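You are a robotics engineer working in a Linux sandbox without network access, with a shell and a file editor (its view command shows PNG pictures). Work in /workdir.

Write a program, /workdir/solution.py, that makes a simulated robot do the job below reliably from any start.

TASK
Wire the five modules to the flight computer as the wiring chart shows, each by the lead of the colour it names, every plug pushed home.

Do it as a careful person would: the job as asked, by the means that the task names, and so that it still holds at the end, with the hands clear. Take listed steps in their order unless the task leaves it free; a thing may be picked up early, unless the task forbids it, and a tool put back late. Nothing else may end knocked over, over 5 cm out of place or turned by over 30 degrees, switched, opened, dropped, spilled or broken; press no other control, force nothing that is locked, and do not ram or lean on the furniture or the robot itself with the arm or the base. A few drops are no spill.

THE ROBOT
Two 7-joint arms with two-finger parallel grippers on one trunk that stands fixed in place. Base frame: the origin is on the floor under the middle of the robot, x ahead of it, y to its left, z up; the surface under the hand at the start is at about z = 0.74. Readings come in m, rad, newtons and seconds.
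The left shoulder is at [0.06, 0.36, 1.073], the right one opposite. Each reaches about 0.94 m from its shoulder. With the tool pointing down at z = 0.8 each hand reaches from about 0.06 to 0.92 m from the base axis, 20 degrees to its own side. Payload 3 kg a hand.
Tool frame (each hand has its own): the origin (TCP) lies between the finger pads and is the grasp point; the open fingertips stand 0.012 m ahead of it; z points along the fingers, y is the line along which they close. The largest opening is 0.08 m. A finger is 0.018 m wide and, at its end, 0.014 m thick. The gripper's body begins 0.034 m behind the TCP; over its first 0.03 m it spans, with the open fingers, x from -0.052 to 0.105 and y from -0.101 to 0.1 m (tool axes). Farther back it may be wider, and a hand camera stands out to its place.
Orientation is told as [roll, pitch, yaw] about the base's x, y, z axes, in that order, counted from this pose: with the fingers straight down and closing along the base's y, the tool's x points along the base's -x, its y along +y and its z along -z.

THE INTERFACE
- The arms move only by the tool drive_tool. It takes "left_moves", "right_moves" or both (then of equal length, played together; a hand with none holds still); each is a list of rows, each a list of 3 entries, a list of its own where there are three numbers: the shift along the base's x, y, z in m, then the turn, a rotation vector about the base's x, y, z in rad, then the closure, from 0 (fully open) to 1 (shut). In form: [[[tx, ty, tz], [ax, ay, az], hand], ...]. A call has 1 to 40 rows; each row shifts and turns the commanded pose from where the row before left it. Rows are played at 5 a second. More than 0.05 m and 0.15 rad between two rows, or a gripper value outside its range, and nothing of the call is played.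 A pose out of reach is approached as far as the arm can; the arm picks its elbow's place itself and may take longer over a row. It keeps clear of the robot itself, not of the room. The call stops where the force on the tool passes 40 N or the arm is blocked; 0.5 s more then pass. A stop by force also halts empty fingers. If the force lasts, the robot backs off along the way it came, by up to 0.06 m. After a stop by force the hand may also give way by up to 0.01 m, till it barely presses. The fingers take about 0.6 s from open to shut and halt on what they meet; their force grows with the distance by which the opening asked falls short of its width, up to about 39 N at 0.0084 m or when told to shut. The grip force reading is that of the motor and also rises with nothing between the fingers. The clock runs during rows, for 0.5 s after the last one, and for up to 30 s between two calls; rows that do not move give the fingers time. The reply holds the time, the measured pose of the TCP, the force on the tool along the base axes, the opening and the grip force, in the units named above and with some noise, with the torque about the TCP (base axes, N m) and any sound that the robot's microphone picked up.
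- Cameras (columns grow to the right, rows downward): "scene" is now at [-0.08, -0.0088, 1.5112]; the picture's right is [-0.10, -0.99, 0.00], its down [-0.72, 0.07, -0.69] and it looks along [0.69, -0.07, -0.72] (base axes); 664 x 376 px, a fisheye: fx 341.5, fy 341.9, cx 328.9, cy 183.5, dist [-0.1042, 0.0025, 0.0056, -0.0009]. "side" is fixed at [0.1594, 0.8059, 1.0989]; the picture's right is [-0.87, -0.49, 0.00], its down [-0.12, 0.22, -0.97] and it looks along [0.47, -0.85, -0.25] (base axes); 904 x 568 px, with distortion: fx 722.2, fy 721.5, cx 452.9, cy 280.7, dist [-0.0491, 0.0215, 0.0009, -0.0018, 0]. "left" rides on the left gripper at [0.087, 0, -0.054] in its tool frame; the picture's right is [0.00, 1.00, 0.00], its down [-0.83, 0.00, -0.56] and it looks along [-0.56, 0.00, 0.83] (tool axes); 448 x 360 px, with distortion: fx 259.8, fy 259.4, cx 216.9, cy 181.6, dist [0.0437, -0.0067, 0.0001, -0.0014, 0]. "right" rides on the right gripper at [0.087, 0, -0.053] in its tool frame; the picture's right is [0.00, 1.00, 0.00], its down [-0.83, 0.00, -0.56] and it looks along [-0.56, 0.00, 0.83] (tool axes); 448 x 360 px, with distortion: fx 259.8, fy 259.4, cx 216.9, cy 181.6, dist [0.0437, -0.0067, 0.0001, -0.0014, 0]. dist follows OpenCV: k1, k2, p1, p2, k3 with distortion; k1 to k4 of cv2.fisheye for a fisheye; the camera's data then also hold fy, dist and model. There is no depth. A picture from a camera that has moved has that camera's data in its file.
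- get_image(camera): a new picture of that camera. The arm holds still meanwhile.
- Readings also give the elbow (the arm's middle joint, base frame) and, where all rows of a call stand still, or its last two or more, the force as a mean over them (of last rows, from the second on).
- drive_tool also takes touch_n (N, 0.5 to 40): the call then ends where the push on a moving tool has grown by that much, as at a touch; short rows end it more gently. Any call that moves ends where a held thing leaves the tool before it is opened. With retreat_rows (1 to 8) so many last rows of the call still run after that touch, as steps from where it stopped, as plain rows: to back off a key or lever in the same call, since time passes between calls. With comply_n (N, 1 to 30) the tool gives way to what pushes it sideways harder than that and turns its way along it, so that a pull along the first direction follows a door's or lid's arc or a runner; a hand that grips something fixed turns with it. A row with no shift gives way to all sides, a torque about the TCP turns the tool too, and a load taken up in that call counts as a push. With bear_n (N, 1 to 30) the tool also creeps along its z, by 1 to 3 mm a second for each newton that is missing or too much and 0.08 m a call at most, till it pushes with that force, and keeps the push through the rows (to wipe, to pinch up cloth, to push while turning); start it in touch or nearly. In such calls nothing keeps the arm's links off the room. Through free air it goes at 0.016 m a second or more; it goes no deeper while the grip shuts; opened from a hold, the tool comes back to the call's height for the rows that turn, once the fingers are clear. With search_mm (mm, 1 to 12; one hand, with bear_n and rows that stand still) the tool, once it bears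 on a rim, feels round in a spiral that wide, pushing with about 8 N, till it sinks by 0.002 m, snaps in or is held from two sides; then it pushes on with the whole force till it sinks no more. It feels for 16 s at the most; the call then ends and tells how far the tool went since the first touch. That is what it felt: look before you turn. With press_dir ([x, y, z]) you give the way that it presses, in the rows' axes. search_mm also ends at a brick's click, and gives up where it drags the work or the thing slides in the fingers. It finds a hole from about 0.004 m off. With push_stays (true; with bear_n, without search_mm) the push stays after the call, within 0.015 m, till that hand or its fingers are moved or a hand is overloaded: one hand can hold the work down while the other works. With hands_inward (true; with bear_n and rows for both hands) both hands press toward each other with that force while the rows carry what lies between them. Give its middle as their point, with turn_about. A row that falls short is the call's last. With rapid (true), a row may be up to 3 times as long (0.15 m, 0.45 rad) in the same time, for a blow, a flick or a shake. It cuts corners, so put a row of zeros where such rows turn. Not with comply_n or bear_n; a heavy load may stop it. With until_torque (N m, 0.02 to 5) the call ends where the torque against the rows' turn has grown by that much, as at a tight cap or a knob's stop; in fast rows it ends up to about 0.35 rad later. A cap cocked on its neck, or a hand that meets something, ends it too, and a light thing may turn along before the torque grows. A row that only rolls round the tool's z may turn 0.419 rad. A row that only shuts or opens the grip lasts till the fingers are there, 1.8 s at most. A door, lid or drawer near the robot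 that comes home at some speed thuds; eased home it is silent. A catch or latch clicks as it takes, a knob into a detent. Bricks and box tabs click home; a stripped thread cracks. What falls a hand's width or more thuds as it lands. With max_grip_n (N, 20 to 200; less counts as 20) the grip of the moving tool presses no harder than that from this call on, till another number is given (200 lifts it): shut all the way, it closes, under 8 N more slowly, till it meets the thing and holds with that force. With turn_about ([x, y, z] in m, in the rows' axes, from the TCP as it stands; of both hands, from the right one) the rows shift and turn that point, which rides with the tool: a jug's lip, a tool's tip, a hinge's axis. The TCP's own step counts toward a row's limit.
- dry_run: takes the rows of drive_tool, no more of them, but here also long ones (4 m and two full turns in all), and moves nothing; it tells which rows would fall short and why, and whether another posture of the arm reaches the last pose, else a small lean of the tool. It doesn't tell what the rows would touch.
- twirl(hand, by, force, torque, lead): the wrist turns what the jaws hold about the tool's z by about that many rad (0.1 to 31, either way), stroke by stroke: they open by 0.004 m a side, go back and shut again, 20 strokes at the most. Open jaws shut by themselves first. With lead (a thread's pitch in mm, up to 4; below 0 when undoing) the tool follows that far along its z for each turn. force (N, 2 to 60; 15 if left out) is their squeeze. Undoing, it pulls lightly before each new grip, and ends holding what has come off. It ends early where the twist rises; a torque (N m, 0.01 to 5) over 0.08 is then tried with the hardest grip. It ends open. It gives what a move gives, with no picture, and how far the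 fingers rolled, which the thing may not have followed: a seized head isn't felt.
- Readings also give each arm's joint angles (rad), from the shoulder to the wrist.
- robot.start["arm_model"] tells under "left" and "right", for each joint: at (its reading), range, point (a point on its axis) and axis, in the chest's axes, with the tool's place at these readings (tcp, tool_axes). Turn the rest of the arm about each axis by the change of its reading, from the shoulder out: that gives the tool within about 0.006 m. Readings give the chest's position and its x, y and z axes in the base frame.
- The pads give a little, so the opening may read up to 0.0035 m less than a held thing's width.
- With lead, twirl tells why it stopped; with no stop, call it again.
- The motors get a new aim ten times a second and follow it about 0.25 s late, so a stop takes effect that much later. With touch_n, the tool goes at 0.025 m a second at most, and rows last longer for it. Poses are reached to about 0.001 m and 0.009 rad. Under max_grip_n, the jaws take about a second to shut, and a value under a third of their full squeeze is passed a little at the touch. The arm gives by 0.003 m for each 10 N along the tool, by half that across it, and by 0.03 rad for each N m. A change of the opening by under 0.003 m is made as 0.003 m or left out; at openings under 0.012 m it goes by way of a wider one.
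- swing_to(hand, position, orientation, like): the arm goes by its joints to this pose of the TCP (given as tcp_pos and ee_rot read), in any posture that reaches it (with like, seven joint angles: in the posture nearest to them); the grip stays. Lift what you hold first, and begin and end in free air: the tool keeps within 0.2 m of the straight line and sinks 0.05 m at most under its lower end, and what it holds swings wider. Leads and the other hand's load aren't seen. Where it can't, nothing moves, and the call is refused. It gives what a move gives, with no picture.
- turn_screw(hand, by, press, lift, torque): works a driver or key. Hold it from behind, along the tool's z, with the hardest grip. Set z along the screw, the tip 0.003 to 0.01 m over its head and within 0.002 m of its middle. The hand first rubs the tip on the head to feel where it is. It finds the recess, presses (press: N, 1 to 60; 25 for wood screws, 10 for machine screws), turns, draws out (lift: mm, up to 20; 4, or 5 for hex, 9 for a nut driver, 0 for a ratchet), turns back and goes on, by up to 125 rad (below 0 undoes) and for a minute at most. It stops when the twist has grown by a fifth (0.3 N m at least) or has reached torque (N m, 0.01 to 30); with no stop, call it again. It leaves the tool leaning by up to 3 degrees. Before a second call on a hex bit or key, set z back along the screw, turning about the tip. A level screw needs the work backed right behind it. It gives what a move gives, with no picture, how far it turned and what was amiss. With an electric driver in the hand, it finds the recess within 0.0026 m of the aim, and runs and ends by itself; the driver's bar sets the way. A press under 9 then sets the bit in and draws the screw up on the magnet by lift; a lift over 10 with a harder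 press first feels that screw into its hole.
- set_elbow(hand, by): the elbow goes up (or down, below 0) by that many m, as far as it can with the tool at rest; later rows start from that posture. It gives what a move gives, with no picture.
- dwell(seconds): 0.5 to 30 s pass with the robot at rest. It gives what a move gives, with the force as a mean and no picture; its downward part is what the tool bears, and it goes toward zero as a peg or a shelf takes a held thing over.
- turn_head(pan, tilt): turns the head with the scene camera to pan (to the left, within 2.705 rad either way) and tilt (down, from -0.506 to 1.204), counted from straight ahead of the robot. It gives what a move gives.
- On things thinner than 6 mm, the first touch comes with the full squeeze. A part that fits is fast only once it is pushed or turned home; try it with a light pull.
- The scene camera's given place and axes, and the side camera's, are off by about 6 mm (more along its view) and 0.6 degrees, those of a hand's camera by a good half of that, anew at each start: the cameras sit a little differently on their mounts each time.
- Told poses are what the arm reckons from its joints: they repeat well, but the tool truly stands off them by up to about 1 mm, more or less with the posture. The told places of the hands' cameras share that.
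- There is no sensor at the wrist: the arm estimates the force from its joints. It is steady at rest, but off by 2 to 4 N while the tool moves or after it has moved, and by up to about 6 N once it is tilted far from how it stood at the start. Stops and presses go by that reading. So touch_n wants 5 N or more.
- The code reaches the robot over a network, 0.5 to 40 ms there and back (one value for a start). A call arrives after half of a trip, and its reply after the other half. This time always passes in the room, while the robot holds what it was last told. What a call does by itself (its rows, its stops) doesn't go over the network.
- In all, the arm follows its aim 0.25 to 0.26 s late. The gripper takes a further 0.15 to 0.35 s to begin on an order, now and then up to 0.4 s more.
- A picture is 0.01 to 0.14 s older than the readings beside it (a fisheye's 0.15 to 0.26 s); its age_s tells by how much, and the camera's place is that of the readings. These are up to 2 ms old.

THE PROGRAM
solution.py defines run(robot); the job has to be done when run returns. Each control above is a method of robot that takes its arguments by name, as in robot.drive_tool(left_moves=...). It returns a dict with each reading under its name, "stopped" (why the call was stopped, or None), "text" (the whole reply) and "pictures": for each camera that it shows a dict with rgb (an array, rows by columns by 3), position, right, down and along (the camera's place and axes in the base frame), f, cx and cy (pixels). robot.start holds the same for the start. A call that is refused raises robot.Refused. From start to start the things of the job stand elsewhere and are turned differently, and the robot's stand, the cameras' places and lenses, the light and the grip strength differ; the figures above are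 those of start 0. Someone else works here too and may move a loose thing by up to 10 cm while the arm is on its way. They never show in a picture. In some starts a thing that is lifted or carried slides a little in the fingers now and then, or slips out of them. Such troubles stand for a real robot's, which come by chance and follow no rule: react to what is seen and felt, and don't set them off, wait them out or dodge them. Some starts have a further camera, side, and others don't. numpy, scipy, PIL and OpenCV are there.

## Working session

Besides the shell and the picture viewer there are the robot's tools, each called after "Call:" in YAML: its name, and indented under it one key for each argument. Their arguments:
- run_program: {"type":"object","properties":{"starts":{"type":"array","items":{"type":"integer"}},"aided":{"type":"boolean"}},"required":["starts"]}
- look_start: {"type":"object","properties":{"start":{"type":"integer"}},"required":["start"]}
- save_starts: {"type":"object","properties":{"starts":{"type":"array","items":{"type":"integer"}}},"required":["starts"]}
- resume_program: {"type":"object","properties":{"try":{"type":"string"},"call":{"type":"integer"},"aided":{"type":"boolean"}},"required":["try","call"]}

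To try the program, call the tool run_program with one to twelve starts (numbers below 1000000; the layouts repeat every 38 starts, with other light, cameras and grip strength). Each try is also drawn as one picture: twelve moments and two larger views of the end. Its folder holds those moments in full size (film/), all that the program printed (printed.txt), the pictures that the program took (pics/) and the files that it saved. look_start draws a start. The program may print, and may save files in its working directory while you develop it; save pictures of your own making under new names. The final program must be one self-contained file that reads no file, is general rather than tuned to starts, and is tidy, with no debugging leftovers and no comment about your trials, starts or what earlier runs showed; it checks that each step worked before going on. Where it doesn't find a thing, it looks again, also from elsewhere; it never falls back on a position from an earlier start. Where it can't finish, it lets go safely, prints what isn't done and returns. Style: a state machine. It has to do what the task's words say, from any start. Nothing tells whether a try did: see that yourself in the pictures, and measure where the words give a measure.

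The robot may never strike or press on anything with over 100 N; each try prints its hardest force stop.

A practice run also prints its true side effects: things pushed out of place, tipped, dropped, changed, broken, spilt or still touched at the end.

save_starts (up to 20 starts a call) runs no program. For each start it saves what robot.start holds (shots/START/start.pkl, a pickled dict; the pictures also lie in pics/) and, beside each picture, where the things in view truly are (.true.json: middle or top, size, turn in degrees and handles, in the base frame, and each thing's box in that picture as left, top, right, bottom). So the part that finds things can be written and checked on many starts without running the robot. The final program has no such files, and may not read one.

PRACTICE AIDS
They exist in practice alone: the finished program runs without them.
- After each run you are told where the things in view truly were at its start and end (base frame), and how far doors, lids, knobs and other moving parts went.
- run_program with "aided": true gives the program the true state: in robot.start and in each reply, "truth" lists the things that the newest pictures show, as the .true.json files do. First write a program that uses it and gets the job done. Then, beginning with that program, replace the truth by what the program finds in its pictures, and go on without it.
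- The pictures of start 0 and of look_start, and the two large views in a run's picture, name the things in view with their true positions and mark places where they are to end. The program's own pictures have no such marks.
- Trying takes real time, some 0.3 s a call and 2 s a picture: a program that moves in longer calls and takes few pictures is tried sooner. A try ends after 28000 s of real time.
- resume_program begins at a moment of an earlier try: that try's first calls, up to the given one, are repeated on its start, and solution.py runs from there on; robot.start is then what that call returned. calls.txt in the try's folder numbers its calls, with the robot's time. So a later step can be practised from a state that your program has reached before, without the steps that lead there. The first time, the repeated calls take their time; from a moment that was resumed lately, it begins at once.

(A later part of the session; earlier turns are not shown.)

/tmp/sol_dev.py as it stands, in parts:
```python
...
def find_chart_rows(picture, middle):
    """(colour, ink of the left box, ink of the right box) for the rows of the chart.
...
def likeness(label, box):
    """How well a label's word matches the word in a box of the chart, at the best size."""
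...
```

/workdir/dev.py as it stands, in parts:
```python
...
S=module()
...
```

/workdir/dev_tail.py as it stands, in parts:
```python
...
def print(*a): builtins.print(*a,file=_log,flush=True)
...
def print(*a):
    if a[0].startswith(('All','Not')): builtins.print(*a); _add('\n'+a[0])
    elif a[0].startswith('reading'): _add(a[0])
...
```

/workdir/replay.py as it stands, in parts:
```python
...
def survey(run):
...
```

```bash
cd /workdir && sed -n 1,520p solution.py
```

```text
"""Wires five modules to the flight computer as the wiring chart shows.

The robot finds the sockets, reads the chart and the labels, and then works through a state
machine: look, choose a plug, free it if need be, pick it up, push it home, check.
All lengths are in metres, in the base frame; orientations are (roll, pitch, yaw).
"""
import functools
import itertools
from dataclasses import dataclass, field

import cv2
import numpy as np
from scipy.optimize import least_squares
from scipy.spatial.transform import Rotation

# ---------------------------------------------------------------- the work and the hand

TABLE = 0.74
SOCKET_HEIGHT = TABLE + 0.0335
UNIT_TOP = TABLE + 0.052
PORT_PITCH = 0.044
PORT_COUNT = 5
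SOCKET_SHAPES = ((0.013, 0.0055), (0.015, 0.0058), (0.0125, 0.009), (0.006, 0.006))
MODULE_COUNT = 5
BODY_LENGTH = 0.028
LEAD_LENGTH = 0.49  # between the middles of its plugs

FULL_OPENING = 0.08
FINGER_REACH = 0.0123
FINGER_WIDTH = 0.018
FINGER_THICKNESS = 0.014
HIGH_GRIP = 0.0115
DEEP_GRIP = 0.0085
CARRY_HEIGHT = TABLE + 0.075
CRUISE_HEIGHT = TABLE + 0.125


@dataclass(frozen=True)
class Kind:
    """A lead: hue (degrees) and depth of its colour, its plugs' body and nose."""
    hue: float
    chroma: float
    width: float
    height: float
    nose: tuple


LEADS = {
    "white": Kind(0, 0.0, 0.021, 0.013, (0.009, 0.014, 0.005)),
    "green": Kind(169, 0.45, 0.017, 0.012, (0.009, 0.012, 0.0045)),
    "yellow": Kind(83, 0.95, 0.017, 0.012, (0.009, 0.012, 0.0045)),
    "blue": Kind(-112, 0.6, 0.016, 0.015, (0.012, 0.0117, 0.008)),
    "red": Kind(33, 0.75, 0.013, 0.013, (0.010, 0.0055, 0.0055)),
}


class Trouble(Exception):
    """A step did not work."""


def vec(*numbers):
    return np.array(numbers, float)


def wrap(angle):
    return (angle + np.pi) % (2 * np.pi) - np.pi


def turn(angles):
    """Rotation matrix of (roll, pitch, yaw)."""
    return Rotation.from_euler("xyz", angles).as_matrix()


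def grid(corner, across, down, columns, rows):
    """Points of a plane, as an array of rows by columns by 3."""
    return (np.asarray(corner) + np.arange(columns)[None, :, None] * np.asarray(across)
            + np.arange(rows)[:, None, None] * np.asarray(down))


def tint(logs, kind):
    """How much of a lead's colour there is in log-RGB values; about 1 on the lead itself."""
    red_green = logs @ np.float32([1, -1, 0]) / 2 ** 0.5
    yellow_blue = logs @ np.float32([1, 1, -2]) / 6 ** 0.5
    cos, sin = np.cos(np.radians(kind.hue)), np.sin(np.radians(kind.hue))
    along, aside = red_green * cos + yellow_blue * sin, yellow_blue * cos - red_green * sin
    return np.clip((along - 1.2 * abs(aside)) / kind.chroma, 0, 1).astype(np.float32)


# ---------------------------------------------------------------- cameras and arms

class Picture:
    """A hand camera's picture; `mount` corrects its told place (shift and turn, camera axes)."""

    def __init__(self, data, mount):
        self.rgb = data["rgb"]
        self.logs = np.log(self.rgb.astype(np.float32) + 12)
        self.told_place = np.array(data["position"], float)
        left, _, right = np.linalg.svd([data["right"], data["down"], data["along"]])
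        self.told_axes = left @ right
        self.focus = vec(data["f"], data["fy"])
        self.middle = vec(data["cx"], data["cy"])
        self.distortion = np.array(data["dist"], float)
        self.correct(mount)
        height, width = self.rgb.shape[:2]
        self.clear = np.ones((height, width), np.float32)
        self.clear[int(0.7 * height):, :int(self.middle[0] - 0.2 * width)] = 0
        self.clear[int(0.7 * height):, int(self.middle[0] + 0.2 * width):] = 0

    def correct(self, mount):
        self.place = self.told_place + mount[:3] @ self.told_axes
        self.axes = Rotation.from_rotvec(mount[3:]).as_matrix().T @ self.told_axes

    def project(self, points):
        local = (points - self.place) @ self.axes.T
        depth = np.maximum(local[..., 2], 1e-3)
        x, y = local[..., 0] / depth, local[..., 1] / depth
        k1, k2, p1, p2, k3 = self.distortion
        r2 = np.minimum(x * x + y * y, 3.0)
        gain = 1 + r2 * (k1 + r2 * (k2 + r2 * k3))
        u = x * gain + 2 * p1 * x * y + p2 * (r2 + 2 * x * x)
        v = y * gain + p1 * (r2 + 2 * y * y) + 2 * p2 * x * y
        return np.stack([u, v], -1) * self.focus + self.middle

    def sample(self, points, layer):
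        """A layer made from the picture, as it falls on a grid of points."""
        pixels = self.project(points).astype(np.float32)
        return cv2.remap(layer, pixels[..., 0], pixels[..., 1], cv2.INTER_LINEAR)

    def log_grey(self, points):
        pixels = self.project(points).astype(np.float32)
        grey = self.rgb.astype(np.float32).mean(2)
        grey = cv2.remap(grey, pixels[..., 0], pixels[..., 1], cv2.INTER_CUBIC,
                         borderMode=cv2.BORDER_REPLICATE)
        return np.log(np.maximum(grey, 0) + 12)

    def shows(self, points, margin=8):
        """Whether points lie in the picture, clear of its rim and of the open fingers."""
        pixels = self.project(points)
        u, v = pixels[..., 0], pixels[..., 1]
        height, width = self.rgb.shape[:2]
        lowest = np.where(abs(u - self.middle[0]) < 0.2 * width - margin, height, 0.7 * height)
        return (u > margin) & (u < width - margin) & (v > margin) & (v < lowest - margin)


class Hand:
    """One arm. Moves start from the measured pose, so errors do not add up."""

    def __init__(self, robot, side):
        self.robot, self.side = robot, side
        self.sign = 1 if side == "left" else -1
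        self.mount = np.zeros(6)
        self.closure = 0.0
        self.heard = []
        self.read(robot.start)
        self.first_joints = self.joints

    def read(self, reply):
        self.position = np.array(reply[self.side + "_tcp_pos"], float)
        self.angles = np.array(reply[self.side + "_ee_rot"], float)
        self.joints = list(reply[self.side + "_joint angles"])
        self.opening = reply[self.side + "_opening"]
        self.heard += [line for line in reply["text"].splitlines() if line.startswith("heard")]

    def rows(self, poses, step):
        """Rows that lead through poses (position, angles); None keeps the one before."""
        rows, position, angles = [], self.position, self.angles
        for goal, goal_angles in poses:
            goal = position if goal is None else np.asarray(goal, float)
            goal_angles = angles if goal_angles is None else np.asarray(goal_angles, float)
            count = int(max(1, np.ceil(np.linalg.norm(goal - position) / step),
                            np.ceil(np.linalg.norm(goal_angles - angles) / 0.13)))
            turns = Rotation.from_euler("xyz", np.linspace(angles, goal_angles, count + 1))
            for spin in (turns[1:] * turns[:-1].inv()).as_rotvec():
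                rows.append([((goal - position) / count).tolist(), spin.tolist(), self.closure])
            position, angles = goal, goal_angles
        return rows

    def play(self, rows, **options):
        """Plays rows; tells whether they ran to their end."""
        for first in range(0, len(rows), 40):
            moves = {self.side + "_moves": rows[first:first + 40]}
            reply = self.robot.drive_tool(**moves, **options)
            self.read(reply)
            if reply["stopped"]:
                return False
        return True

    def follow(self, poses, opening=None, step=0.045, settle=0, **options):
        if opening is not None:
            self.closure = 1 - opening / FULL_OPENING
        still = [[[0, 0, 0], [0, 0, 0], self.closure]] * settle
        return self.play(self.rows(poses, step) + still, **options)

    def move(self, position=None, angles=None, **options):
        return self.follow([(position, angles)], **options)

    def shift(self, x, y, z, **options):
        return self.move(self.position + vec(x, y, z), **options)

    def grip(self, opening):
        self.closure = 1 - opening / FULL_OPENING
        self.play([[[0, 0, 0], [0, 0, 0], self.closure]] * 3)

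    def travel(self, position, angles, opening=FULL_OPENING, slack=0.004):
        """Goes to a pose by way of a height that clears the units."""
        if self.position[2] < CRUISE_HEIGHT - 0.03:
            self.move(np.r_[self.position[:2], CRUISE_HEIGHT])
        over = np.r_[position[:2], max(position[2], CRUISE_HEIGHT)]
        poses = [(over, angles)] + [(position, None)] * int(position[2] < over[2])
        if not self.follow(poses, opening, settle=3):
            raise Trouble(f"the {self.side} hand was stopped on its way")
        if np.linalg.norm(self.position - position) > slack:
            raise Trouble(f"the {self.side} hand falls short of its goal")

    def unwind(self):
        """Wide turns of the hand wind the arm up; this gives it its first posture back."""
        if abs(self.joints[0] - self.first_joints[0]) > 0.4:
            self.read(self.robot.swing_to(hand=self.side, position=self.position.tolist(),
                                          orientation=self.angles.tolist(), like=self.first_joints))

    def bearing(self, position):
        """The direction from the shoulder to a place."""
        return np.arctan2(position[1] - 0.36 * self.sign, position[0] - 0.06)

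    def reaches(self, position, angles=(0, 0, 0)):
        wrist = position + turn(angles) @ vec(0, 0, 0.21)
        twist = self.sign * (angles[2] - self.bearing(position))
        return (np.linalg.norm(wrist - vec(0.06, 0.36 * self.sign, 1.073)) < 0.808
                and -3.4 < twist < 2.45 and abs(angles[2]) < 3.05)

    def look(self):
        data = self.robot.get_image(camera=self.side)["pictures"][self.side]
        return Picture(data, self.mount)

    def look_from(self, position, angles):
        self.travel(position, angles, slack=0.06)
        return self.look()


# ---------------------------------------------------------------- finding the sockets

def port_places(middle, yaw):
    """The computer's ports, from left to right."""
    offsets = (PORT_COUNT // 2 - np.arange(PORT_COUNT)) * PORT_PITCH
    return middle + offsets[:, None] * vec(-np.sin(yaw), np.cos(yaw), 0)


def find_port_row(picture):
    """Rough place of the computer's middle port: five dark spots in a row, at the ports' pitch."""
    step, columns, rows = 0.001, 800, 41
    pitch = round(PORT_PITCH / step)
    best = (0.0, None)
    for x in np.arange(picture.place[0] + 0.15, picture.place[0] + 0.52, 0.004):
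        points = grid((x, picture.place[1] + 0.4, SOCKET_HEIGHT + 0.02),
                      (0, -step, 0), (0, 0, -step), columns, rows)
        grey = cv2.blur(picture.log_grey(points), (5, 3))
        around = np.min([np.roll(grey, shift, (0, 1))
                         for shift in ((0, 13), (0, -13), (0, 22), (0, -22), (9, 0), (-9, 0))], 0)
        dark = np.maximum(around - grey, 0) * picture.shows(points)
        dark = cv2.dilate(dark.astype(np.float32), np.ones((3, 3)))[10:-10]
        spots = np.array([np.roll(dark, pitch * k, 1) for k in range(-2, 3)])
        score = np.prod(spots, 0) ** 0.2
        row, column = np.unravel_index(score.argmax(), score.shape)
        if score[row, column] > best[0]:
            best = (score[row, column], points[row + 10, column])
    if best[0] < 0.1:
        raise Trouble("the computer's ports are not in view")
    spots = [find_sockets(picture, place, 0.008, 0.006) for place in port_places(best[1], 0.0)]
    if not all(spots):
        raise Trouble("the computer's ports are not clear to see")
    spots = np.array([found[0][1] for found in spots])
    seen_pitch = -np.polyfit(np.arange(PORT_COUNT), spots[:, 1], 1)[0]
    return picture.place + (spots.mean(0) - picture.place) * PORT_PITCH / seen_pitch


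def find_sockets(picture, middle, reach, rise):
    """(score, place) of dark openings on the upright plane through `middle`, the best first."""
    step, rim = 0.0003, 32
    columns, rows = 2 * (round(reach / step) + rim) + 1, 2 * (round(rise / step) + rim) + 1
    across, down = vec(0, -step, 0), vec(0, 0, -step)
    points = grid(middle - across * (columns // 2) - down * (rows // 2), across, down, columns, rows)
    slope_down, slope_across = np.gradient(cv2.GaussianBlur(picture.log_grey(points), (0, 0), 1.2))
    scores = []
    for width, height in SOCKET_SHAPES:
        a, b = round(width / 2 / step), round(height / 2 / step)
        upright = cv2.blur(slope_across, (1, int(1.4 * b) | 1))
        level = cv2.blur(slope_down, (int(1.4 * a) | 1, 1))
        sides = [np.roll(upright, -a, 1), -np.roll(upright, a, 1),
                 np.roll(level, -b, 0), -np.roll(level, b, 0)]
        scores.append(np.prod(np.maximum(sides, 0), 0) ** 0.25)
    score = np.max(scores, 0)
    inner = np.zeros_like(score)
    inner[rim:-rim, rim:-rim] = score[rim:-rim, rim:-rim]
    peaks = (score == cv2.dilate(inner, np.ones((61, 61)))) & (inner > 0.012)
    found = []
    for row, column in zip(*np.nonzero(peaks)):
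        near = score[row - 5:row + 6, column - 5:column + 6]
        weight = np.maximum(near - 0.7 * score[row, column], 0)
        place = np.tensordot(weight, points[row - 5:row + 6, column - 5:column + 6], 2) / weight.sum()
        if picture.shows(place, 14):
            found.append((score[row, column], place))
    return sorted(found, key=lambda item: -item[0])


def calibrate(hand, pictures, middle):
    """Fits the camera's mount and the row of ports to views from many sides; gives (middle, yaw)."""
    state = np.r_[hand.mount, middle, 0.0]
    for window in (0.012, 0.004):
        sightings = []
        for picture in pictures:
            picture.correct(state[:6])
            for index, place in enumerate(port_places(state[6:9], state[9])):
                found = find_sockets(picture, place, window, window)
                if found and found[0][0] > 0.025:
                    sightings.append((picture, index, picture.project(found[0][1])))
        if len(sightings) < 2 * len(pictures):
            raise Trouble("too few ports seen to calibrate the camera")

        def misfit(state):
            ports = port_places(state[6:9], state[9])
            for picture in pictures:
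                picture.correct(state[:6])
            errors = [picture.project(ports[index]) - pixel for picture, index, pixel in sightings]
            return np.r_[np.ravel(errors) / 0.3, state[:6] / 0.008, (state[8] - SOCKET_HEIGHT) / 0.001]

        state = least_squares(misfit, state, x_scale=0.001, loss="soft_l1").x
    if np.median(abs(misfit(state))) > 2:
        raise Trouble("the views of the ports disagree")
    hand.mount = state[:6]
    return state[6:9], state[9]


# ---------------------------------------------------------------- reading the labels and the chart

def read_label(picture, socket):
    """The word on a unit's top above a socket, as ink cut close."""
    step = 0.00045
    corner = vec(socket[0] + 0.0185, socket[1] + 0.0225, UNIT_TOP)
    ink = picture.log_grey(grid(corner, (0, -step, 0), (-step, 0, 0), 101, 36))
    ink -= np.median(ink)
    ink = np.maximum(ink * np.sign(np.sum(ink ** 3)), 0)
    strong = ink > 0.5 * np.percentile(ink, 98)
    rows = np.nonzero(strong.sum(1) > 0.3 * strong.sum(1).max())[0]
    columns = np.nonzero(strong.sum(0) > 1)[0]
    if len(rows) < 4 or len(columns) < 10:
        raise Trouble("a label cannot be read")
    return np.pad(ink[rows[0]:rows[-1] + 1, columns[0]:columns[-1] + 1], 4)


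def find_chart_rows(picture, middle):
    """(colour, ink of the left box, ink of the right box) for the rows of the chart.

    The white line hardly shows on the paper, so each row that could hold it is given.
    """
    step, up = 0.001, vec(np.sin(0.35), 0, np.cos(0.35))
    corner = vec(middle[0] + 0.106, middle[1] + 0.37, TABLE) + 0.36 * up
    points = grid(corner, (0, -step, 0), -step * up, 740, 360)
    logs = picture.sample(points, picture.logs)
    lines = {}
    for colour, kind in LEADS.items():
        if kind.chroma:
            layer = cv2.blur(tint(logs, kind), (3, 5))
            layer = np.maximum(layer - np.maximum(np.roll(layer, 12, 0), np.roll(layer, -12, 0)), 0)
            long = cv2.blur(layer, (141, 1))
            row, column = np.unravel_index(long.argmax(), long.shape)
            if long[row, column] < 0.15:
                raise Trouble(f"the chart's {colour} line is not in view")
            drawn = layer[max(row - 5, 0):row + 6].max(0) > 0.4 * long[row, column]
            gaps = np.nonzero(np.r_[True, ~drawn[1:-1], True])[0]
            lines[colour] = (row, gaps[gaps <= column].max(), gaps[gaps >= column].min())
    left, right = np.median([line[1:] for line in lines.values()], 0)
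    heights = np.sort([line[0] for line in lines.values()])
    pitch = np.diff(heights).min()
    if not 0.15 < pitch / max(right - left, 1) < 0.35:
        raise Trouble("the chart's lines are not clear to see")
    gap = np.diff(heights).argmax()
    if heights[gap + 1] - heights[gap] > 1.5 * pitch:
        white = [heights[gap:gap + 2].mean()]
    else:
        white = [heights[0] - pitch, heights[-1] + pitch]
    ink = -picture.log_grey(points)

    def box(row, column):
        size = (round(2.9 * pitch), round(0.95 * pitch))
        return cv2.resize(cv2.getRectSubPix(ink, size, (column, row - 0.19 * pitch)), (122, 40))

    rows = [(colour, line[0]) for colour, line in lines.items()] + [("white", row) for row in white]
    return [(colour, box(row, left - 1.35 * pitch), box(row, right + 1.35 * pitch))
            for colour, row in rows]


def likeness(label, box):
    """How well a label's word matches the word in a box of the chart, at the best size."""
    best = 0.0
    for width in range(56, 118, 3):
        for stretch in (0.9, 1.0, 1.12):
            height = round(stretch * width * label.shape[0] / label.shape[1])
            if 16 <= height <= box.shape[0]:
                word = cv2.resize(label, (width, height), interpolation=cv2.INTER_AREA)
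                best = max(best, cv2.matchTemplate(box, word, cv2.TM_CCOEFF_NORMED).max())
    return best


def match_rows(rows, module_labels, port_labels):
    """For each colour, the number of the module and of the port that its row names."""
    wiring = {}
    for side, labels in ((1, module_labels), (2, port_labels)):
        table = np.array([[likeness(label, row[side]) for row in rows] for label in labels])
        orders = np.array(list(itertools.permutations(range(len(rows)), len(labels))))
        scores = table[np.arange(len(labels)), orders]
        second, first = np.argsort(scores.sum(1))[-2:]
        if scores[first].min() < 0.5 or scores[first].sum() - scores[second].sum() < 0.03:
            raise Trouble("the labels do not match the chart clearly")
        for number, row in enumerate(orders[first]):
            wiring.setdefault(rows[row][0], []).append(number)
    if any(len(wiring.get(colour, ())) != 2 for colour in LEADS):
        raise Trouble("the chart does not name a module and a port for each lead")
    return wiring


def read_chart(readings, middle, module_labels):
    """The wiring, from the first of the (chart's picture, ports' labels) that can be read."""
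    for picture, port_labels in readings:
        try:
            return match_rows(find_chart_rows(picture, middle), module_labels, port_labels)
        except Trouble as trouble:
            print(f"reading the chart: {trouble}")
    raise Trouble("the chart cannot be read")


# ---------------------------------------------------------------- finding the plugs

@dataclass
class Unit:
    """The computer or a module: the middle of its face, its width and its depth."""
    face: np.ndarray
    width: float
    depth: float

    def corners(self, low, high, ahead=0.0, beside=0.0):
        x, y, half = self.face[0], self.face[1], self.width / 2 + beside
        return np.array(list(itertools.product((x - ahead, x + self.depth), (y - half, y + half),
                                               (low, high))))

    def height(self, points, margin):
        """How high the unit, with whatever stands on it, may be at points."""
        steps = [(0, self.width / 2, UNIT_TOP), (0.025, self.width / 2, UNIT_TOP + 0.008)]
        if self.width < 0.1:
            steps += [(0.01, self.width / 2 + 0.013, TABLE + 0.015), (0.021, 0.025, UNIT_TOP + 0.013),
                      (0.028, 0.018, UNIT_TOP + 0.021), (0.052, 0.025, UNIT_TOP + 0.05)]
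        behind, aside = points[:, 0] - self.face[0], abs(points[:, 1] - self.face[1])
        return np.max([top * ((behind > start - margin) & (behind < self.depth + margin)
                              & (aside < half + margin)) for start, half, top in steps], 0)


@dataclass
class Plug:
    """A plug as seen: the middle of its body; its x axis points along the nose."""
    colour: str
    centre: np.ndarray
    angles: np.ndarray
    score: float = 0.0

    @property
    def kind(self):
        return LEADS[self.colour]

    @property
    def heading(self):
        return self.angles[2]

    @property
    def on_side(self):
        return abs(self.angles[0]) > np.pi / 4

    @property
    def askew(self):
        """Whether it stands on an edge, neither flat nor on its side."""
        return abs(np.sin(2 * self.angles[0])) > 0.4

    @property
    def section(self):
        """The body's width and height as it lies."""
        roll = self.angles[0] if self.askew else self.on_side * np.pi / 2
        return abs(turn((roll, 0, 0)))[1:, 1:] @ (self.kind.width, self.kind.height)

    def point(self, along, across=0.0):
        return self.centre + turn((0, *self.angles[1:])) @ vec(along, across, 0)

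    def top(self):
        """Points all over the top of its strain relief, body and nose, with a margin."""
        (width, height), nose = self.section, self.kind.nose
        parts = ((-0.025, -0.015, 0.007, 0.007), (-0.015, 0.015, width, height),
                 (0.015, 0.015 + nose[0], nose[1], nose[2]))
        points = [(along, across, tall / 2) for first, last, wide, tall in parts
                  for along in np.arange(first, last, 0.001)
                  for across in np.arange(-wide / 2 - 0.002, wide / 2 + 0.0025, 0.001)]
        return self.centre + np.array(points) @ turn((0, *self.angles[1:])).T


class Sight:
    """A picture sorted into the leads' colours; the units and the fingers are left out."""

    def __init__(self, picture, units):
        self.picture = picture
        self.grey = picture.logs.mean(2)
        chroma = picture.logs - self.grey[..., None]
        chroma -= np.median(chroma[::4, ::4], (0, 1))
        clear = picture.clear * self.outside(units, TABLE + 0.016)
        self.layers = {}
        for colour, kind in LEADS.items():
            if kind.chroma:
                layer = tint(chroma, kind)
                alike = [unit for unit in units if np.mean(picture.sample(
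                    grid(unit.face - vec(0, 0.02, 0.012), (0, 0.004, 0), (0, 0, 0), 11, 1), layer)) > 0.2]
                self.layers[colour] = layer * clear * self.outside(alike, TABLE)
        plain = np.clip(2 - np.linalg.norm(cv2.blur(chroma, (3, 3)), axis=2) / 0.14, 0, 1)
        self.pale = self.grey - self.ground(plain * picture.clear * self.outside(units, TABLE))
        self.layers["white"] = np.clip(self.pale / 0.3, 0, 1) * plain * clear
```

```bash
cd /workdir && cat > t8.py <<'EOF'
from replay import *
import cv2
run=glob.glob('runs/055_*89*')[0]
o=survey(run)
tiles=[]
for pic,pl in o['r']:
    rows=S.find_chart_rows(pic,o['m'])
    row=[]
    for l in pl:
        t=np.zeros((44,112),np.float32); t[:l.shape[0],:l.shape[1]]=l/l.max(); row.append(t)
    tiles.append(np.hstack(row))
    b=[cv2.resize(cv2.normalize(r[2],None,0,1,cv2.NORM_MINMAX),(112,44)) for r in rows[:5]]
    tiles.append(np.hstack(b))
    print([r[0] for r in rows])
    print(np.array([[S.likeness(l,r[2]) for r in rows] for l in pl]).round(2))
im=(np.vstack(tiles)*255).astype(np.uint8)
cv2.imwrite('v/lab89.png',cv2.resize(im,None,fx=2,fy=2))
EOF
python3 t8.py; head -20 runs/055_*89*/printed.txt
```

```text
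['green', 'yellow', 'blue', 'red', 'white', 'white']
[[0.36 0.41 0.5  0.46 0.47 0.19]
 [0.38 0.43 0.55 0.5  0.46 0.15]
 [0.41 0.49 0.65 0.44 0.47 0.  ]
 [0.91 0.87 0.52 0.56 0.53 0.28]
 [0.46 0.48 0.41 0.83 0.49 0.35]]
['green', 'yellow', 'blue', 'red', 'white', 'white']
[[0.8  0.9  0.56 0.52 0.51 0.32]
 [0.48 0.53 0.47 0.51 0.93 0.25]
 [0.58 0.63 0.95 0.58 0.6  0.22]
 [0.93 0.85 0.45 0.46 0.51 0.26]
 [0.41 0.41 0.38 0.87 0.44 0.32]]
reading the chart: the labels do not match the chart clearly
push_home: the yellow plug did not go home
put_down: the plug was held back or slipped out
push_again: the fingers meet something beside the plug
inspect: the yellow plug is not where it seemed to be
inspect: the white plug is not where it seemed to be
bring_near: the plug was held back or slipped out
put_down: the plug was held back or slipped out
put_down: the plug was held back or slipped out
put_down: the plug was held back or slipped out
push_again: the fingers meet something beside the plug
inspect: the yellow plug is not where it seemed to be
All five modules are wired.
```

```bash
cd /workdir && sed -n 520,1000p solution.py
```

```text
    def outside(self, units, low):
        mask = np.ones_like(self.grey)
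        for unit in units:
            for corners in (unit.corners(low, UNIT_TOP, 0.001, 0.002),
                            unit.corners(low, UNIT_TOP + 0.02, -0.012, 0.012)):
                if np.all((corners - self.picture.place) @ self.picture.axes[2] > 0.02):
                    hull = cv2.convexHull(np.int32(self.picture.project(corners)))
                    cv2.fillConvexPoly(mask, hull, 0)
        return mask

    def ground(self, weight):
        """The bare table's brightness, which changes slowly over the picture."""
        def smooth(layer):
            small = cv2.resize(layer, None, fx=0.25, fy=0.25, interpolation=cv2.INTER_AREA)
            return cv2.resize(cv2.GaussianBlur(small, (0, 0), 5), layer.shape[::-1])

        trust = weight + 1e-4
        for _ in range(3):
            level = smooth(self.grey * trust) / smooth(trust)
            trust = weight * np.exp(-((self.grey - level) / 0.15) ** 2) + 1e-4
        return level

    def sample(self, points, colour):
        return self.picture.sample(points, self.layers[colour])


def plug_stencil(kind, heading, step):
    """Weights that give about 1 on a plug with that heading and less than 0.5 on a cable."""
    x, y = np.mgrid[-25:26, -25:26] * step
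    along = x * np.cos(heading) + y * np.sin(heading)
    aside = abs(y * np.cos(heading) - x * np.sin(heading))
    ahead = 0.016 if kind.chroma else 0.025
    body = abs(along) < BODY_LENGTH / 2 - 0.001
    parts = ((0.8, body & (aside < kind.width / 2) & (aside > 0.002)),
             (0.2, (along < -0.015) & (along > -0.03) & (aside < 0.003)),
             (-0.6, body & (aside > kind.width / 2 + 0.005) & (aside < kind.width / 2 + 0.009)),
             (-0.2, (along > ahead) & (along < ahead + 0.01) & (aside < 0.006)),
             (-0.2, (along < -0.018) & (along > -0.026) & (aside > 0.006) & (aside < 0.011)))
    return sum(weight * part / part.sum() for weight, part in parts).astype(np.float32)


class TableMap:
    """The leads on the table, from pictures taken high above it."""
    STEP = 0.0015

    def __init__(self, sights, units):
        corner = np.r_[units[0].face[:2] - (0.33, 0.7), TABLE + 0.009]
        self.points = grid(corner, (0, self.STEP, 0), (self.STEP, 0, 0), 860, 268)
        weights = [sight.picture.sample(self.points, sight.picture.clear)
                   / np.linalg.norm(self.points - sight.picture.place, axis=2) ** 12 for sight in sights]
        total = np.sum(weights, 0) + 1e-6
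        self.layers = {colour: np.float32(sum(sight.sample(self.points, colour) * weight
                                              for sight, weight in zip(sights, weights)) / total)
                       for colour in LEADS}
        brown = np.uint8(255 * np.minimum(self.layers["red"] + self.layers["yellow"], 1))
        self.floor = cv2.dilate(np.uint8(cv2.medianBlur(brown, 41) > 30), np.ones((9, 9))) > 0
        self.floor[:10] = True
        top = cv2.medianBlur(np.where(total < 1, 255, brown).astype(np.uint8), 41) < 30
        self.rim = cv2.distanceTransform(np.uint8(top & ~self.floor), cv2.DIST_L2, 3) * self.STEP

    def plugs(self, colour, count=4):
        """The places that look most like a plug of a colour, the best first."""
        headings = np.arange(-np.pi, np.pi, np.pi / 12)
        scores = np.array([cv2.filter2D(self.layers[colour], -1,
                                        plug_stencil(LEADS[colour], heading, self.STEP))
                           for heading in headings])
        best, found = scores.max(0) * ~self.floor, []
        for _ in range(count):
            row, column = np.unravel_index(best.argmax(), best.shape)
            centre = self.points[row, column] - vec(0, 0, 0.002)
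            angles = vec(0, 0, headings[scores[:, row, column].argmax()])
            found.append(Plug(colour, centre, angles, float(best[row, column])))
            best[np.linalg.norm(self.points - centre, axis=2) < 0.028] = 0
        return found

    def at(self, points, layer):
        cells = np.rint((points - self.points[0, 0])[:, :2] / self.STEP).astype(int)
        return layer[tuple(np.clip(cells, 0, np.array(layer.shape) - 1).T)]

    def room(self, colour, points):
        """How far points lie from the table's edge and from the leads of other colours."""
        taken = (np.max([self.layers[other] for other in LEADS if other != colour], 0) > 0.45) | self.floor
        return self.at(points, cv2.distanceTransform(np.uint8(~taken), cv2.DIST_L2, 3) * self.STEP)


BOX_CORNERS = np.array(list(itertools.product((-0.5, 0.5), repeat=3)))
BOX_EDGES = np.array([pair for pair in itertools.combinations(range(8), 2)
                      if np.sum(BOX_CORNERS[pair[0]] != BOX_CORNERS[pair[1]]) == 1])
EDGE_FACES = np.sign(BOX_CORNERS[BOX_EDGES].sum(1))


def box_edges(picture, slopes, centres, axes, size):
    """For many poses of a box: per edge, the picture's slope inward and if it is on the outline."""
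    corners = picture.project(centres[:, None] + np.einsum("nij,kj->nki", axes, BOX_CORNERS * size))
    eye = np.einsum("nij,ni->nj", axes, picture.place - centres)
    outline = np.sum(eye[:, None] * EDGE_FACES > size / 2, 2) == 1
    first, last = corners[:, BOX_EDGES[:, 0]], corners[:, BOX_EDGES[:, 1]]
    normal = (last - first)[..., ::-1] * (1, -1)
    normal *= np.sign(np.sum(normal * (corners.mean(1, keepdims=True) - first), 2, keepdims=True))
    along = np.linspace(0.1, 0.9, 7)[:, None]
    pixels = np.float32(first[:, :, None] + along * (last - first)[:, :, None]).reshape(len(axes), -1, 2)
    slope = cv2.remap(slopes, pixels, None, cv2.INTER_LINEAR).reshape(len(axes), 12, 7, 2)
    length = np.linalg.norm(normal, axis=2)
    inward = np.einsum("nekd,ned->nek", slope, normal / np.maximum(length, 1e-6)[..., None])
    return inward, outline, length


def slopes_of(layer, blur):
    """The picture's gradient, scaled so that a sharp step of 1 gives about 1."""
    smooth = cv2.GaussianBlur(np.float32(layer), (0, 0), blur)
    return np.dstack(np.gradient(smooth)[::-1]) * np.float32(2.5 * np.hypot(blur, 1))


def outline_scorer(sights, colour, on_side, blur):
    """A function that tells for many poses how well a plug's outline fits the pictures (0 to 1)."""
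    kind = LEADS[colour]
    order = [0, 2, 1] if on_side else [0, 1, 2]
    body, nose = vec(BODY_LENGTH, kind.width, kind.height)[order] - 0.0005, np.array(kind.nose)[order]
    views = [(sight.picture, slopes_of(sight.grey, blur),
              slopes_of(sight.layers[colour] if kind.chroma else sight.pale / 0.35, blur))
             for sight in sights]
    on_top = EDGE_FACES[:, 2] > 0

    def score(centres, axes):
        total = 0.0
        for picture, grey_slopes, own_slopes in views:
            inward, outline, length = box_edges(picture, own_slopes, centres, axes, body)
            weight = length * (outline if kind.chroma else np.maximum(0.5 * outline, on_top))
            total += np.sum(np.tanh(1.2 * inward).mean(2) * weight, 1) / weight.sum(1)
            nose_centres = centres + axes[:, :, 0] * (BODY_LENGTH + nose[0]) / 2
            inward, outline, length = box_edges(picture, grey_slopes, nose_centres, axes, nose)
            weight = length * outline * (EDGE_FACES[:, 0] >= 0)
            total += 0.25 * np.sum(abs(np.tanh(4 * inward).mean(2)) * weight, 1) / weight.sum(1)
        return total / len(views)

    return score


def search(scorers, start, spread):
    """Cross-entropy search, with one scorer after the other; gives (best, its score)."""
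    random = np.random.default_rng(0)
    mean, covariance = np.array(start, float), np.diag(np.square(spread))
    for scorer in scorers:
        for _ in range(5):
            trials = random.multivariate_normal(mean, covariance, 300, method="cholesky")
            best = trials[np.argsort(scorer(trials))[-40:]]
            covariance = 0.7 * np.cov((best - mean).T, bias=True) + 0.3 * covariance \
                + 0.5 * np.outer(best.mean(0) - mean, best.mean(0) - mean)
            mean = best.mean(0)
    return mean, float(scorers[-1](mean[None])[0])


def fit_plug(sights, guess, doubts=0):
    """A plug's pose from close views. The more doubts that it lies flat, the likelier its side."""
    kind, fits = guess.kind, []
    for on_side in (False, True)[:1 + (kind.width > kind.height)]:
        size = vec(BODY_LENGTH, kind.width, kind.height)[[0, 2, 1] if on_side else [0, 1, 2]]

        def resting(outline, size=size):
            def score(poses):
                axes = turn(poses[:, 3:])
                gap = poses[:, 2] - abs(axes[:, 2]) @ size / 2 - TABLE
                lift = poses[:, 2] - size[2] / 2 - TABLE
                return outline(poses[:, :3], axes) - 20 * np.maximum(-gap - 0.0007, 0) - 3 * abs(lift)
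            return score

        scorers = [resting(outline_scorer(sights, guess.colour, on_side, blur)) for blur in (2.5, 1.4, 0.7)]
        start = np.r_[guess.centre[:2], TABLE + size[2] / 2 + 0.001, 0, 0, guess.heading]
        pose, score = search(scorers, start, (0.003, 0.003, 0.003, 0.12, 0.1, 0.15))
        pose[3] = wrap(2 * pose[3] + on_side * np.pi) / 2
        fits.append(Plug(guess.colour, pose[:3], vec(pose[3], pose[4], wrap(pose[5])), score))
    bonus = 0.05 * min(doubts - 1, 2) if kind.width - kind.height < 0.002 else 0.04 * min(doubts, 2) - 0.02
    return max(fits, key=lambda plug: plug.score + bonus * plug.on_side)


def colour_at(sight, centre, axes):
    """The lead's colour that shows most on the top of a plug's body, or None."""
    points = grid(centre + axes @ vec(-0.012, -0.004, 0.006), 0.002 * axes[:, 1], 0.002 * axes[:, 0], 5, 8)
    shares = {colour: sight.sample(points, colour).mean() for colour in LEADS}
    colour = max(shares, key=lambda name: shares[name] * (1 if LEADS[name].chroma else 0.5))
    return colour if shares[colour] > 0.25 else None


def fit_seated_plug(sight, colour, socket):
    """The plug in a socket, and how far its body stands off the socket."""
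    def placed(poses):
        axes = turn(poses[:, 3:] * (0, 0, 1))
        return socket + poses[:, :3] * (0, 1, 1) - axes[:, :, 0] * (BODY_LENGTH / 2 + poses[:, :1]), axes

    def seated(outline):
        return lambda poses: outline(*placed(poses)) - abs(poses[:, 1:]) @ (20, 20, 0.1)

    scorers = [seated(outline_scorer([sight], colour, False, blur)) for blur in (2.5, 1.4, 0.8)]
    pose, score = search(scorers, (0.002, 0, 0, 0), (0.003, 0.001, 0.0005, 0.2))
    return Plug(colour, placed(pose[None])[0][0], vec(0, 0, pose[3]), score), pose[0]


def find_cables(sights, middle, heading=0.0):
    """For each colour, points along the middle of its cable near a place, where the views agree."""
    step, heights = 0.001, TABLE + np.arange(0.001, 0.04, 0.001)
    axes = turn((0, 0, heading))
    plane = grid(middle * (1, 1, 0) - axes @ vec(0.04, 0.04, 0), step * axes[:, 1], step * axes[:, 0], 81, 81)
    space = plane + heights[:, None, None, None] * vec(0, 0, 1)
    pixels = [np.float32(sight.picture.project(space)).reshape(-1, 81, 2) for sight in sights]
    cables = {}
    for colour in LEADS:
        seen = np.array([cv2.remap(cv2.GaussianBlur(np.float32(sight.layers[colour]), (0, 0), 1.6),
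                                   where, None, cv2.INTER_LINEAR) for sight, where in zip(sights, pixels)])
        agreed = np.prod(seen, 0).reshape(space.shape[:3]) ** (1 / len(sights))
        best = agreed.max(0)
        peak = np.maximum(agreed - 0.93 * best, 0) + 1e-9
        points = plane + (np.tensordot(heights, peak, 1) / peak.sum(0))[..., None] * vec(0, 0, 1)
        cables[colour] = points[(best > 0.42) & (best > 0.88 * cv2.dilate(best, np.ones((5, 5))))]
    return cables


def find_clutter(sights, plug):
    """Points of the cables that lie round a plug."""
    clutter = []
    for colour, points in find_cables(sights, plug.centre, plug.heading).items():
        along, aside, _ = ((points - plug.centre) @ turn((0, 0, plug.heading))).T
        own = (abs(aside) < plug.section[0] / 2 + 0.004) & (colour == plug.colour)
        nose = (along > 0.012) & (along < 0.03) & (abs(aside) < 0.009) & (colour == "white")
        clutter.append(points[~own & ~nose])
    return np.vstack(clutter)


# ---------------------------------------------------------------- planning a grip

MIDDLE_GRIPS = (-0.0015, -0.005, 0.002)
END_GRIPS = (0.01, 0.016, 0.02, -0.012, -0.02)
DANGLE_LENGTH = 0.13  # how far behind its plug a cable is held to let the plug hang


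@dataclass
class Grip:
    """A pose of the hand round a plug. Only a square grip is fit to push the plug home."""
    position: np.ndarray
    angles: np.ndarray
    opening: float
    offset: np.ndarray  # the plug's middle, in the hand's axes
    along: float = 0.0  # how far ahead of its middle the plug is held
    tilt: float = 0.0  # the hand's pitch against the plug
    depth: float = HIGH_GRIP
    square: bool = True
    snag: float = 0.0
    cost: float = 0.0


@functools.lru_cache(maxsize=None)
def hand_outline(opening):
    """Points on the underside of the hand, from the TCP: x ahead, y to the left, z up."""
    body = itertools.product((-0.027, 0, 0.027), np.linspace(-0.101, 0.101, 41), (0.034,))
    box = itertools.product((0.04, 0.055), (-0.03, 0, 0.03), (0.042,))
    camera = itertools.product((-0.113, -0.094, -0.075), (-0.03, 0, 0.03), (0.046,))
    fingers = [(x, side * (opening / 2 + FINGER_THICKNESS + 0.28 * (z + FINGER_REACH)), z)
               for x in (-FINGER_WIDTH / 2, FINGER_WIDTH / 2) for side in (-1, 1)
               for z in np.linspace(-FINGER_REACH, 0.034, 6)]
    return np.array([*body, *box, *camera, *fingers])


def keeps_clear(units, position, angles, opening, margin=0.002):
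    """Whether the hand stays off the table and the units."""
    points = position + hand_outline(opening) @ turn(angles).T
    near = [unit for unit in units if np.linalg.norm(unit.face - position) < 0.15 + unit.width / 2]
    return points[:, 2].min() > TABLE + 0.001 and all(
        np.all(points[:, 2] > unit.height(points, margin) + margin) for unit in near)


def snag(clutter, position, angles, opening):
    """How much of the clutter the fingers would press on or pinch, roughly in mm of cable."""
    x, y, z = ((clutter - position) @ turn(angles)).T
    inside = (np.clip((FINGER_WIDTH / 2 + 0.003 - abs(x)) / 0.002, 0, 1)
              * np.clip((opening / 2 + FINGER_THICKNESS + 0.002 - abs(y)) / 0.006, 0, 1))
    return np.sum(inside * np.clip((z + FINGER_REACH + 0.0005) / 0.004, 0, 1)) / 2


def possible_grips(plug, units, hand, alongs=MIDDLE_GRIPS + END_GRIPS):
    """The grips on a plug that the hand reaches without touching the table or a unit."""
    width, height = plug.section
    pitch = plug.angles[1] if abs(plug.angles[1]) > 0.07 else 0.0
    for along, lean, tilt, depth, gap in itertools.product(
            alongs, (0, 0.09, -0.09, 0.17, -0.17), (0, 0.3, -0.3), (DEEP_GRIP, HIGH_GRIP), (0.005, 0.003)):
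        if depth == DEEP_GRIP and (lean or tilt):
            continue
        centre = plug.centre.copy()
        lying = TABLE + height / 2 + abs(np.sin(lean)) * width / 2 + abs(np.sin(pitch)) * BODY_LENGTH / 2
        centre[2] = lying if centre[2] < lying + 0.0015 else centre[2]
        spot = centre + turn((0, pitch, plug.heading)) @ vec(along, 0, 0)
        for backward in (False, True):
            angles = vec(lean, tilt + (-pitch if backward else pitch), wrap(plug.heading + np.pi * backward))
            position = spot + turn(angles) @ vec(0, 0, depth)
            if hand.reaches(position, angles) and keeps_clear(units, position, angles, width + 2 * gap):
                square = along in MIDDLE_GRIPS and not (lean or tilt or backward or plug.on_side)
                cost = (2.5 * (not square) + 12 * abs(lean) + 5 * abs(tilt) + 2 * backward
                        + 0.5 * (gap < 0.004) + 150 * abs(along - MIDDLE_GRIPS[0])
                        + 0.7 * (depth == HIGH_GRIP))
                yield Grip(position, angles, width + 2 * gap, (centre - position) @ turn(angles),
                           along, tilt, depth, square, cost=cost)


def plan_grip(plug, units, hand, clutter, failed):
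    """The best grip on a plug among clutter, away from the places where one has failed, or None."""
    alongs = [along for along in MIDDLE_GRIPS + END_GRIPS
              if all(abs(along - other) > 0.007 for other in failed)]
    grips = list(possible_grips(plug, units, hand, alongs))
    for grip in grips:
        doubt = vec(0, 0, HIGH_GRIP - grip.depth)
        grip.snag = snag(clutter, grip.position - doubt, grip.angles, grip.opening)
    return min(grips, key=lambda grip: grip.cost + 1.5 * grip.snag, default=None)


def plan_cable_grip(plug, units, hand, cables):
    """The best grip on a plug's cable, with the hand's front toward the plug, or None."""
    own, grips = cables[plug.colour], []
    others = np.vstack([points for colour, points in cables.items() if colour != plug.colour])
    for point in own[::3]:
        piece = own[np.linalg.norm(own - point, axis=1) < 0.012]
        middle = piece.mean(0)
        if len(piece) < 15 or np.linalg.norm(middle - point) > 0.003:
            continue
        way = np.linalg.svd(piece[:, :2] - middle[:2], full_matrices=False)[2][0]
        x, y = way * np.sign(way @ (plug.centre - middle)[:2])
        position = np.r_[middle[:2], max(middle[2] - 0.006, TABLE + 0.0012) + FINGER_REACH]
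        angles = vec(0, 0, np.arctan2(y, x))
        if hand.reaches(position, angles) and keeps_clear(units, position, angles, 0.018):
            off = abs(np.linalg.norm(plug.centre - middle) - DANGLE_LENGTH)
            cost = snag(others, position, angles, 0.024) + 100 * (middle[2] - TABLE + off)
            grips.append(Grip(position, angles, 0.018, np.zeros(3), cost=cost))
    return min(grips, key=lambda grip: grip.cost, default=None)


# ---------------------------------------------------------------- the job

CALIBRATION_VIEWS = (
    ((-0.09, 0, 0.09), (0, -0.35, 0.6)), ((-0.09, 0, 0.09), (0.4, -0.35, 0)),
    ((-0.09, 0, 0.09), (0, -0.35, -0.6)), ((-0.09, 0, 0.09), (-0.4, -0.35, 0)),
    ((-0.075, -0.04, 0.056), (0, -0.35, 0)), ((-0.075, 0.04, 0.056), (0, -0.35, 0)),
    ((-0.05, 0, 0.126), (0, -0.1, 0)),
)
MAP_VIEWS = ((-0.15, 0, 0.232), (-0.13, 0.21, 0.17), (-0.13, -0.21, 0.17))
MOST_ERRANDS = 80
MOST_CHECKS = 20
MOST_TROUBLES = 60
PUSH = 27
LANES = (0.235, 0.1)  # how far before the units the outermost and the innermost lead are laid
LANE_END = 0.62  # how far to the side of the computer's middle a lead is drawn, if the table allows
MOST_OVERSHOOT = 0.17  # how far past its socket a plug may lie; pushed back farther, its lead kinks
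LOOP_DEPTH = 0.2  # how far a lead hangs out from the units once both its plugs are in


@dataclass(eq=False)
class Socket:
    """A socket, with its place as each hand that has seen it reckons it, and how its plug fares."""
    colour: str
    on_module: bool
    side: int  # 1 if the lead's module stands left of the computer, -1 if right
    places: dict
    astray: bool = False  # whether the lead has yet to be drawn to its side by this plug
    filled: bool = False
    tries: int = 0
    plug_place: np.ndarray = field(default_factory=lambda: np.zeros(3))
    misses: int = 0  # tries since the plug last moved
    failed_grips: list = field(default_factory=list)
    doubts: int = 0  # signs that the plug does not lie flat
    laid_out: bool = False  # whether the plug was put down with its lead trailing
    dangles: int = 0
    pushes: int = 0  # times that the seated plug was pushed again since a plug last went in

    @property
    def name(self):
        return "its module" if self.on_module else "the computer"

    @property
    def place(self):
        return np.mean(list(self.places.values()), 0)


class Job:
    """The state machine: each state is a method that returns the next one."""

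    def __init__(self, robot):
        self.robot = robot
        self.hands = [Hand(robot, "left"), Hand(robot, "right")]
        self.hand = self.hands[0]
        self.units, self.sockets, self.loose, self.decoys = [], [], [], []
        self.table = self.plug = self.socket = self.grip = self.clutter = None
        self.way_out = None  # the state that gets rid of a held plug
        self.parking = False
        self.errands = self.surveys = self.checks = self.troubles = 0

    def run(self):
        state = self.survey
        while state and self.troubles < MOST_TROUBLES + 3:
            try:
                state = state()
            except (Trouble, self.robot.Refused) as trouble:
                print(f"{state.__name__}: {trouble}")
                self.troubles += 1
                state = self.recover
        undone = [f"the {socket.colour} lead is not plugged into {socket.name}"
                  for socket in self.sockets if not socket.filled]
        if not self.sockets:
            undone = ["the sockets or the chart could not be made out, so nothing is wired"]
        print("Not done: " + "; ".join(undone) if undone else "All five modules are wired.")

    # -------- helpers

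    @property
    def face(self):
        return self.units[0].face[0]

    def away(self, plug):
        """How far a plug lies before the units."""
        return self.face - plug.centre[0]

    def partner(self, socket):
        """The socket for the other end of the lead."""
        return next(other for other in self.sockets if other.colour == socket.colour and other is not socket)

    def hinders(self, points, socket):
        """Whether plugs at these points would get under the lead that goes into a socket."""
        away, y = self.face - points[..., 0], points[..., 1]
        low, high = sorted((socket.place[1], self.partner(socket).place[1]))
        in_loop = self.partner(socket).filled & (away < LOOP_DEPTH) & (low - 0.03 < y) & (y < high + 0.03)
        return in_loop | (away < 0.115) & (abs(y - socket.place[1]) < 0.06)

    def strains(self, point):
        """Whether the chosen plug, moved to a point, would pull at the seated other end of its lead."""
        anchor, reach = self.anchor()
        return self.partner(self.socket).filled and np.linalg.norm((point - anchor)[:2]) > reach + 0.025

    def rest_pose(self, hand):
        if not self.units:
            return vec(0.38, 0.45 * hand.sign, 1.0), vec(0, 0, 0)
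        return self.units[0].face + vec(-0.15, 0.42 * hand.sign, 0.232), vec(0, 0.25, 0)

    def rest(self, hand):
        position, angles = self.rest_pose(hand)
        if np.linalg.norm(hand.position - position) > 0.01:
            hand.travel(position, angles, slack=0.06)
        hand.unwind()

    def use(self, hand):
        """Makes a hand the working one; the other keeps out of its way."""
        self.hand = hand
        self.rest(self.hands[hand is self.hands[0]])

    def look_round(self, place, heading):
        """Three close views of a place, the hand turning so that it ends toward a heading."""
        hand, over = self.hand, np.r_[place[:2], CRUISE_HEIGHT]
        yaws = hand.sign * np.linspace(-2, min(2, 1.85 + hand.sign * hand.bearing(over)), 3)
        return [Sight(hand.look_from(over, (0, 0, yaw)), self.units)
                for yaw in sorted(yaws, reverse=bool(heading < 0))]

    def hands_for(self, socket):
        """The hands that can push a plug into a socket."""
        hands = [hand for hand in self.hands if hand.side in socket.places]
        return ([hand for hand in hands if hand.reaches(socket.place + vec(-0.012, 0, HIGH_GRIP))]
                or [max(hands, key=lambda hand: hand.sign * socket.place[1])])

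    # -------- states: finding the sockets and reading the chart

    def survey(self):
        self.surveys += 1
        self.use(self.hands[0])
        x, y = ((0.5, 0), (0.44, 0.1), (0.54, -0.1))[self.surveys % 3 - 1]
        middle = find_port_row(self.hand.look_from(vec(x, y, 0.9), (0, -0.45, 0)))
        ports, readings, sightings = [{} for _ in range(PORT_COUNT)], [], []
        for hand in self.hands:
            self.use(hand)
            chart = hand.look_from(middle + vec(-0.1, -0.03, 0.255), (0, -0.68, 0))
            pictures = [hand.look_from(middle + shift, angles) for shift, angles in CALIBRATION_VIEWS]
            middle, yaw = calibrate(hand, pictures, middle)
            for port, place in zip(ports, port_places(middle, yaw)):
                port[hand.side] = place
            readings.append((chart, [read_label(pictures[-1], port[hand.side]) for port in ports]))
            for aside in (0.22, 0.35, 0.48):
                spot = middle + vec(0, aside * hand.sign, 0)
                picture = hand.look_from(spot + vec(-0.085, 0, 0.07), (0, -0.35, 0))
```

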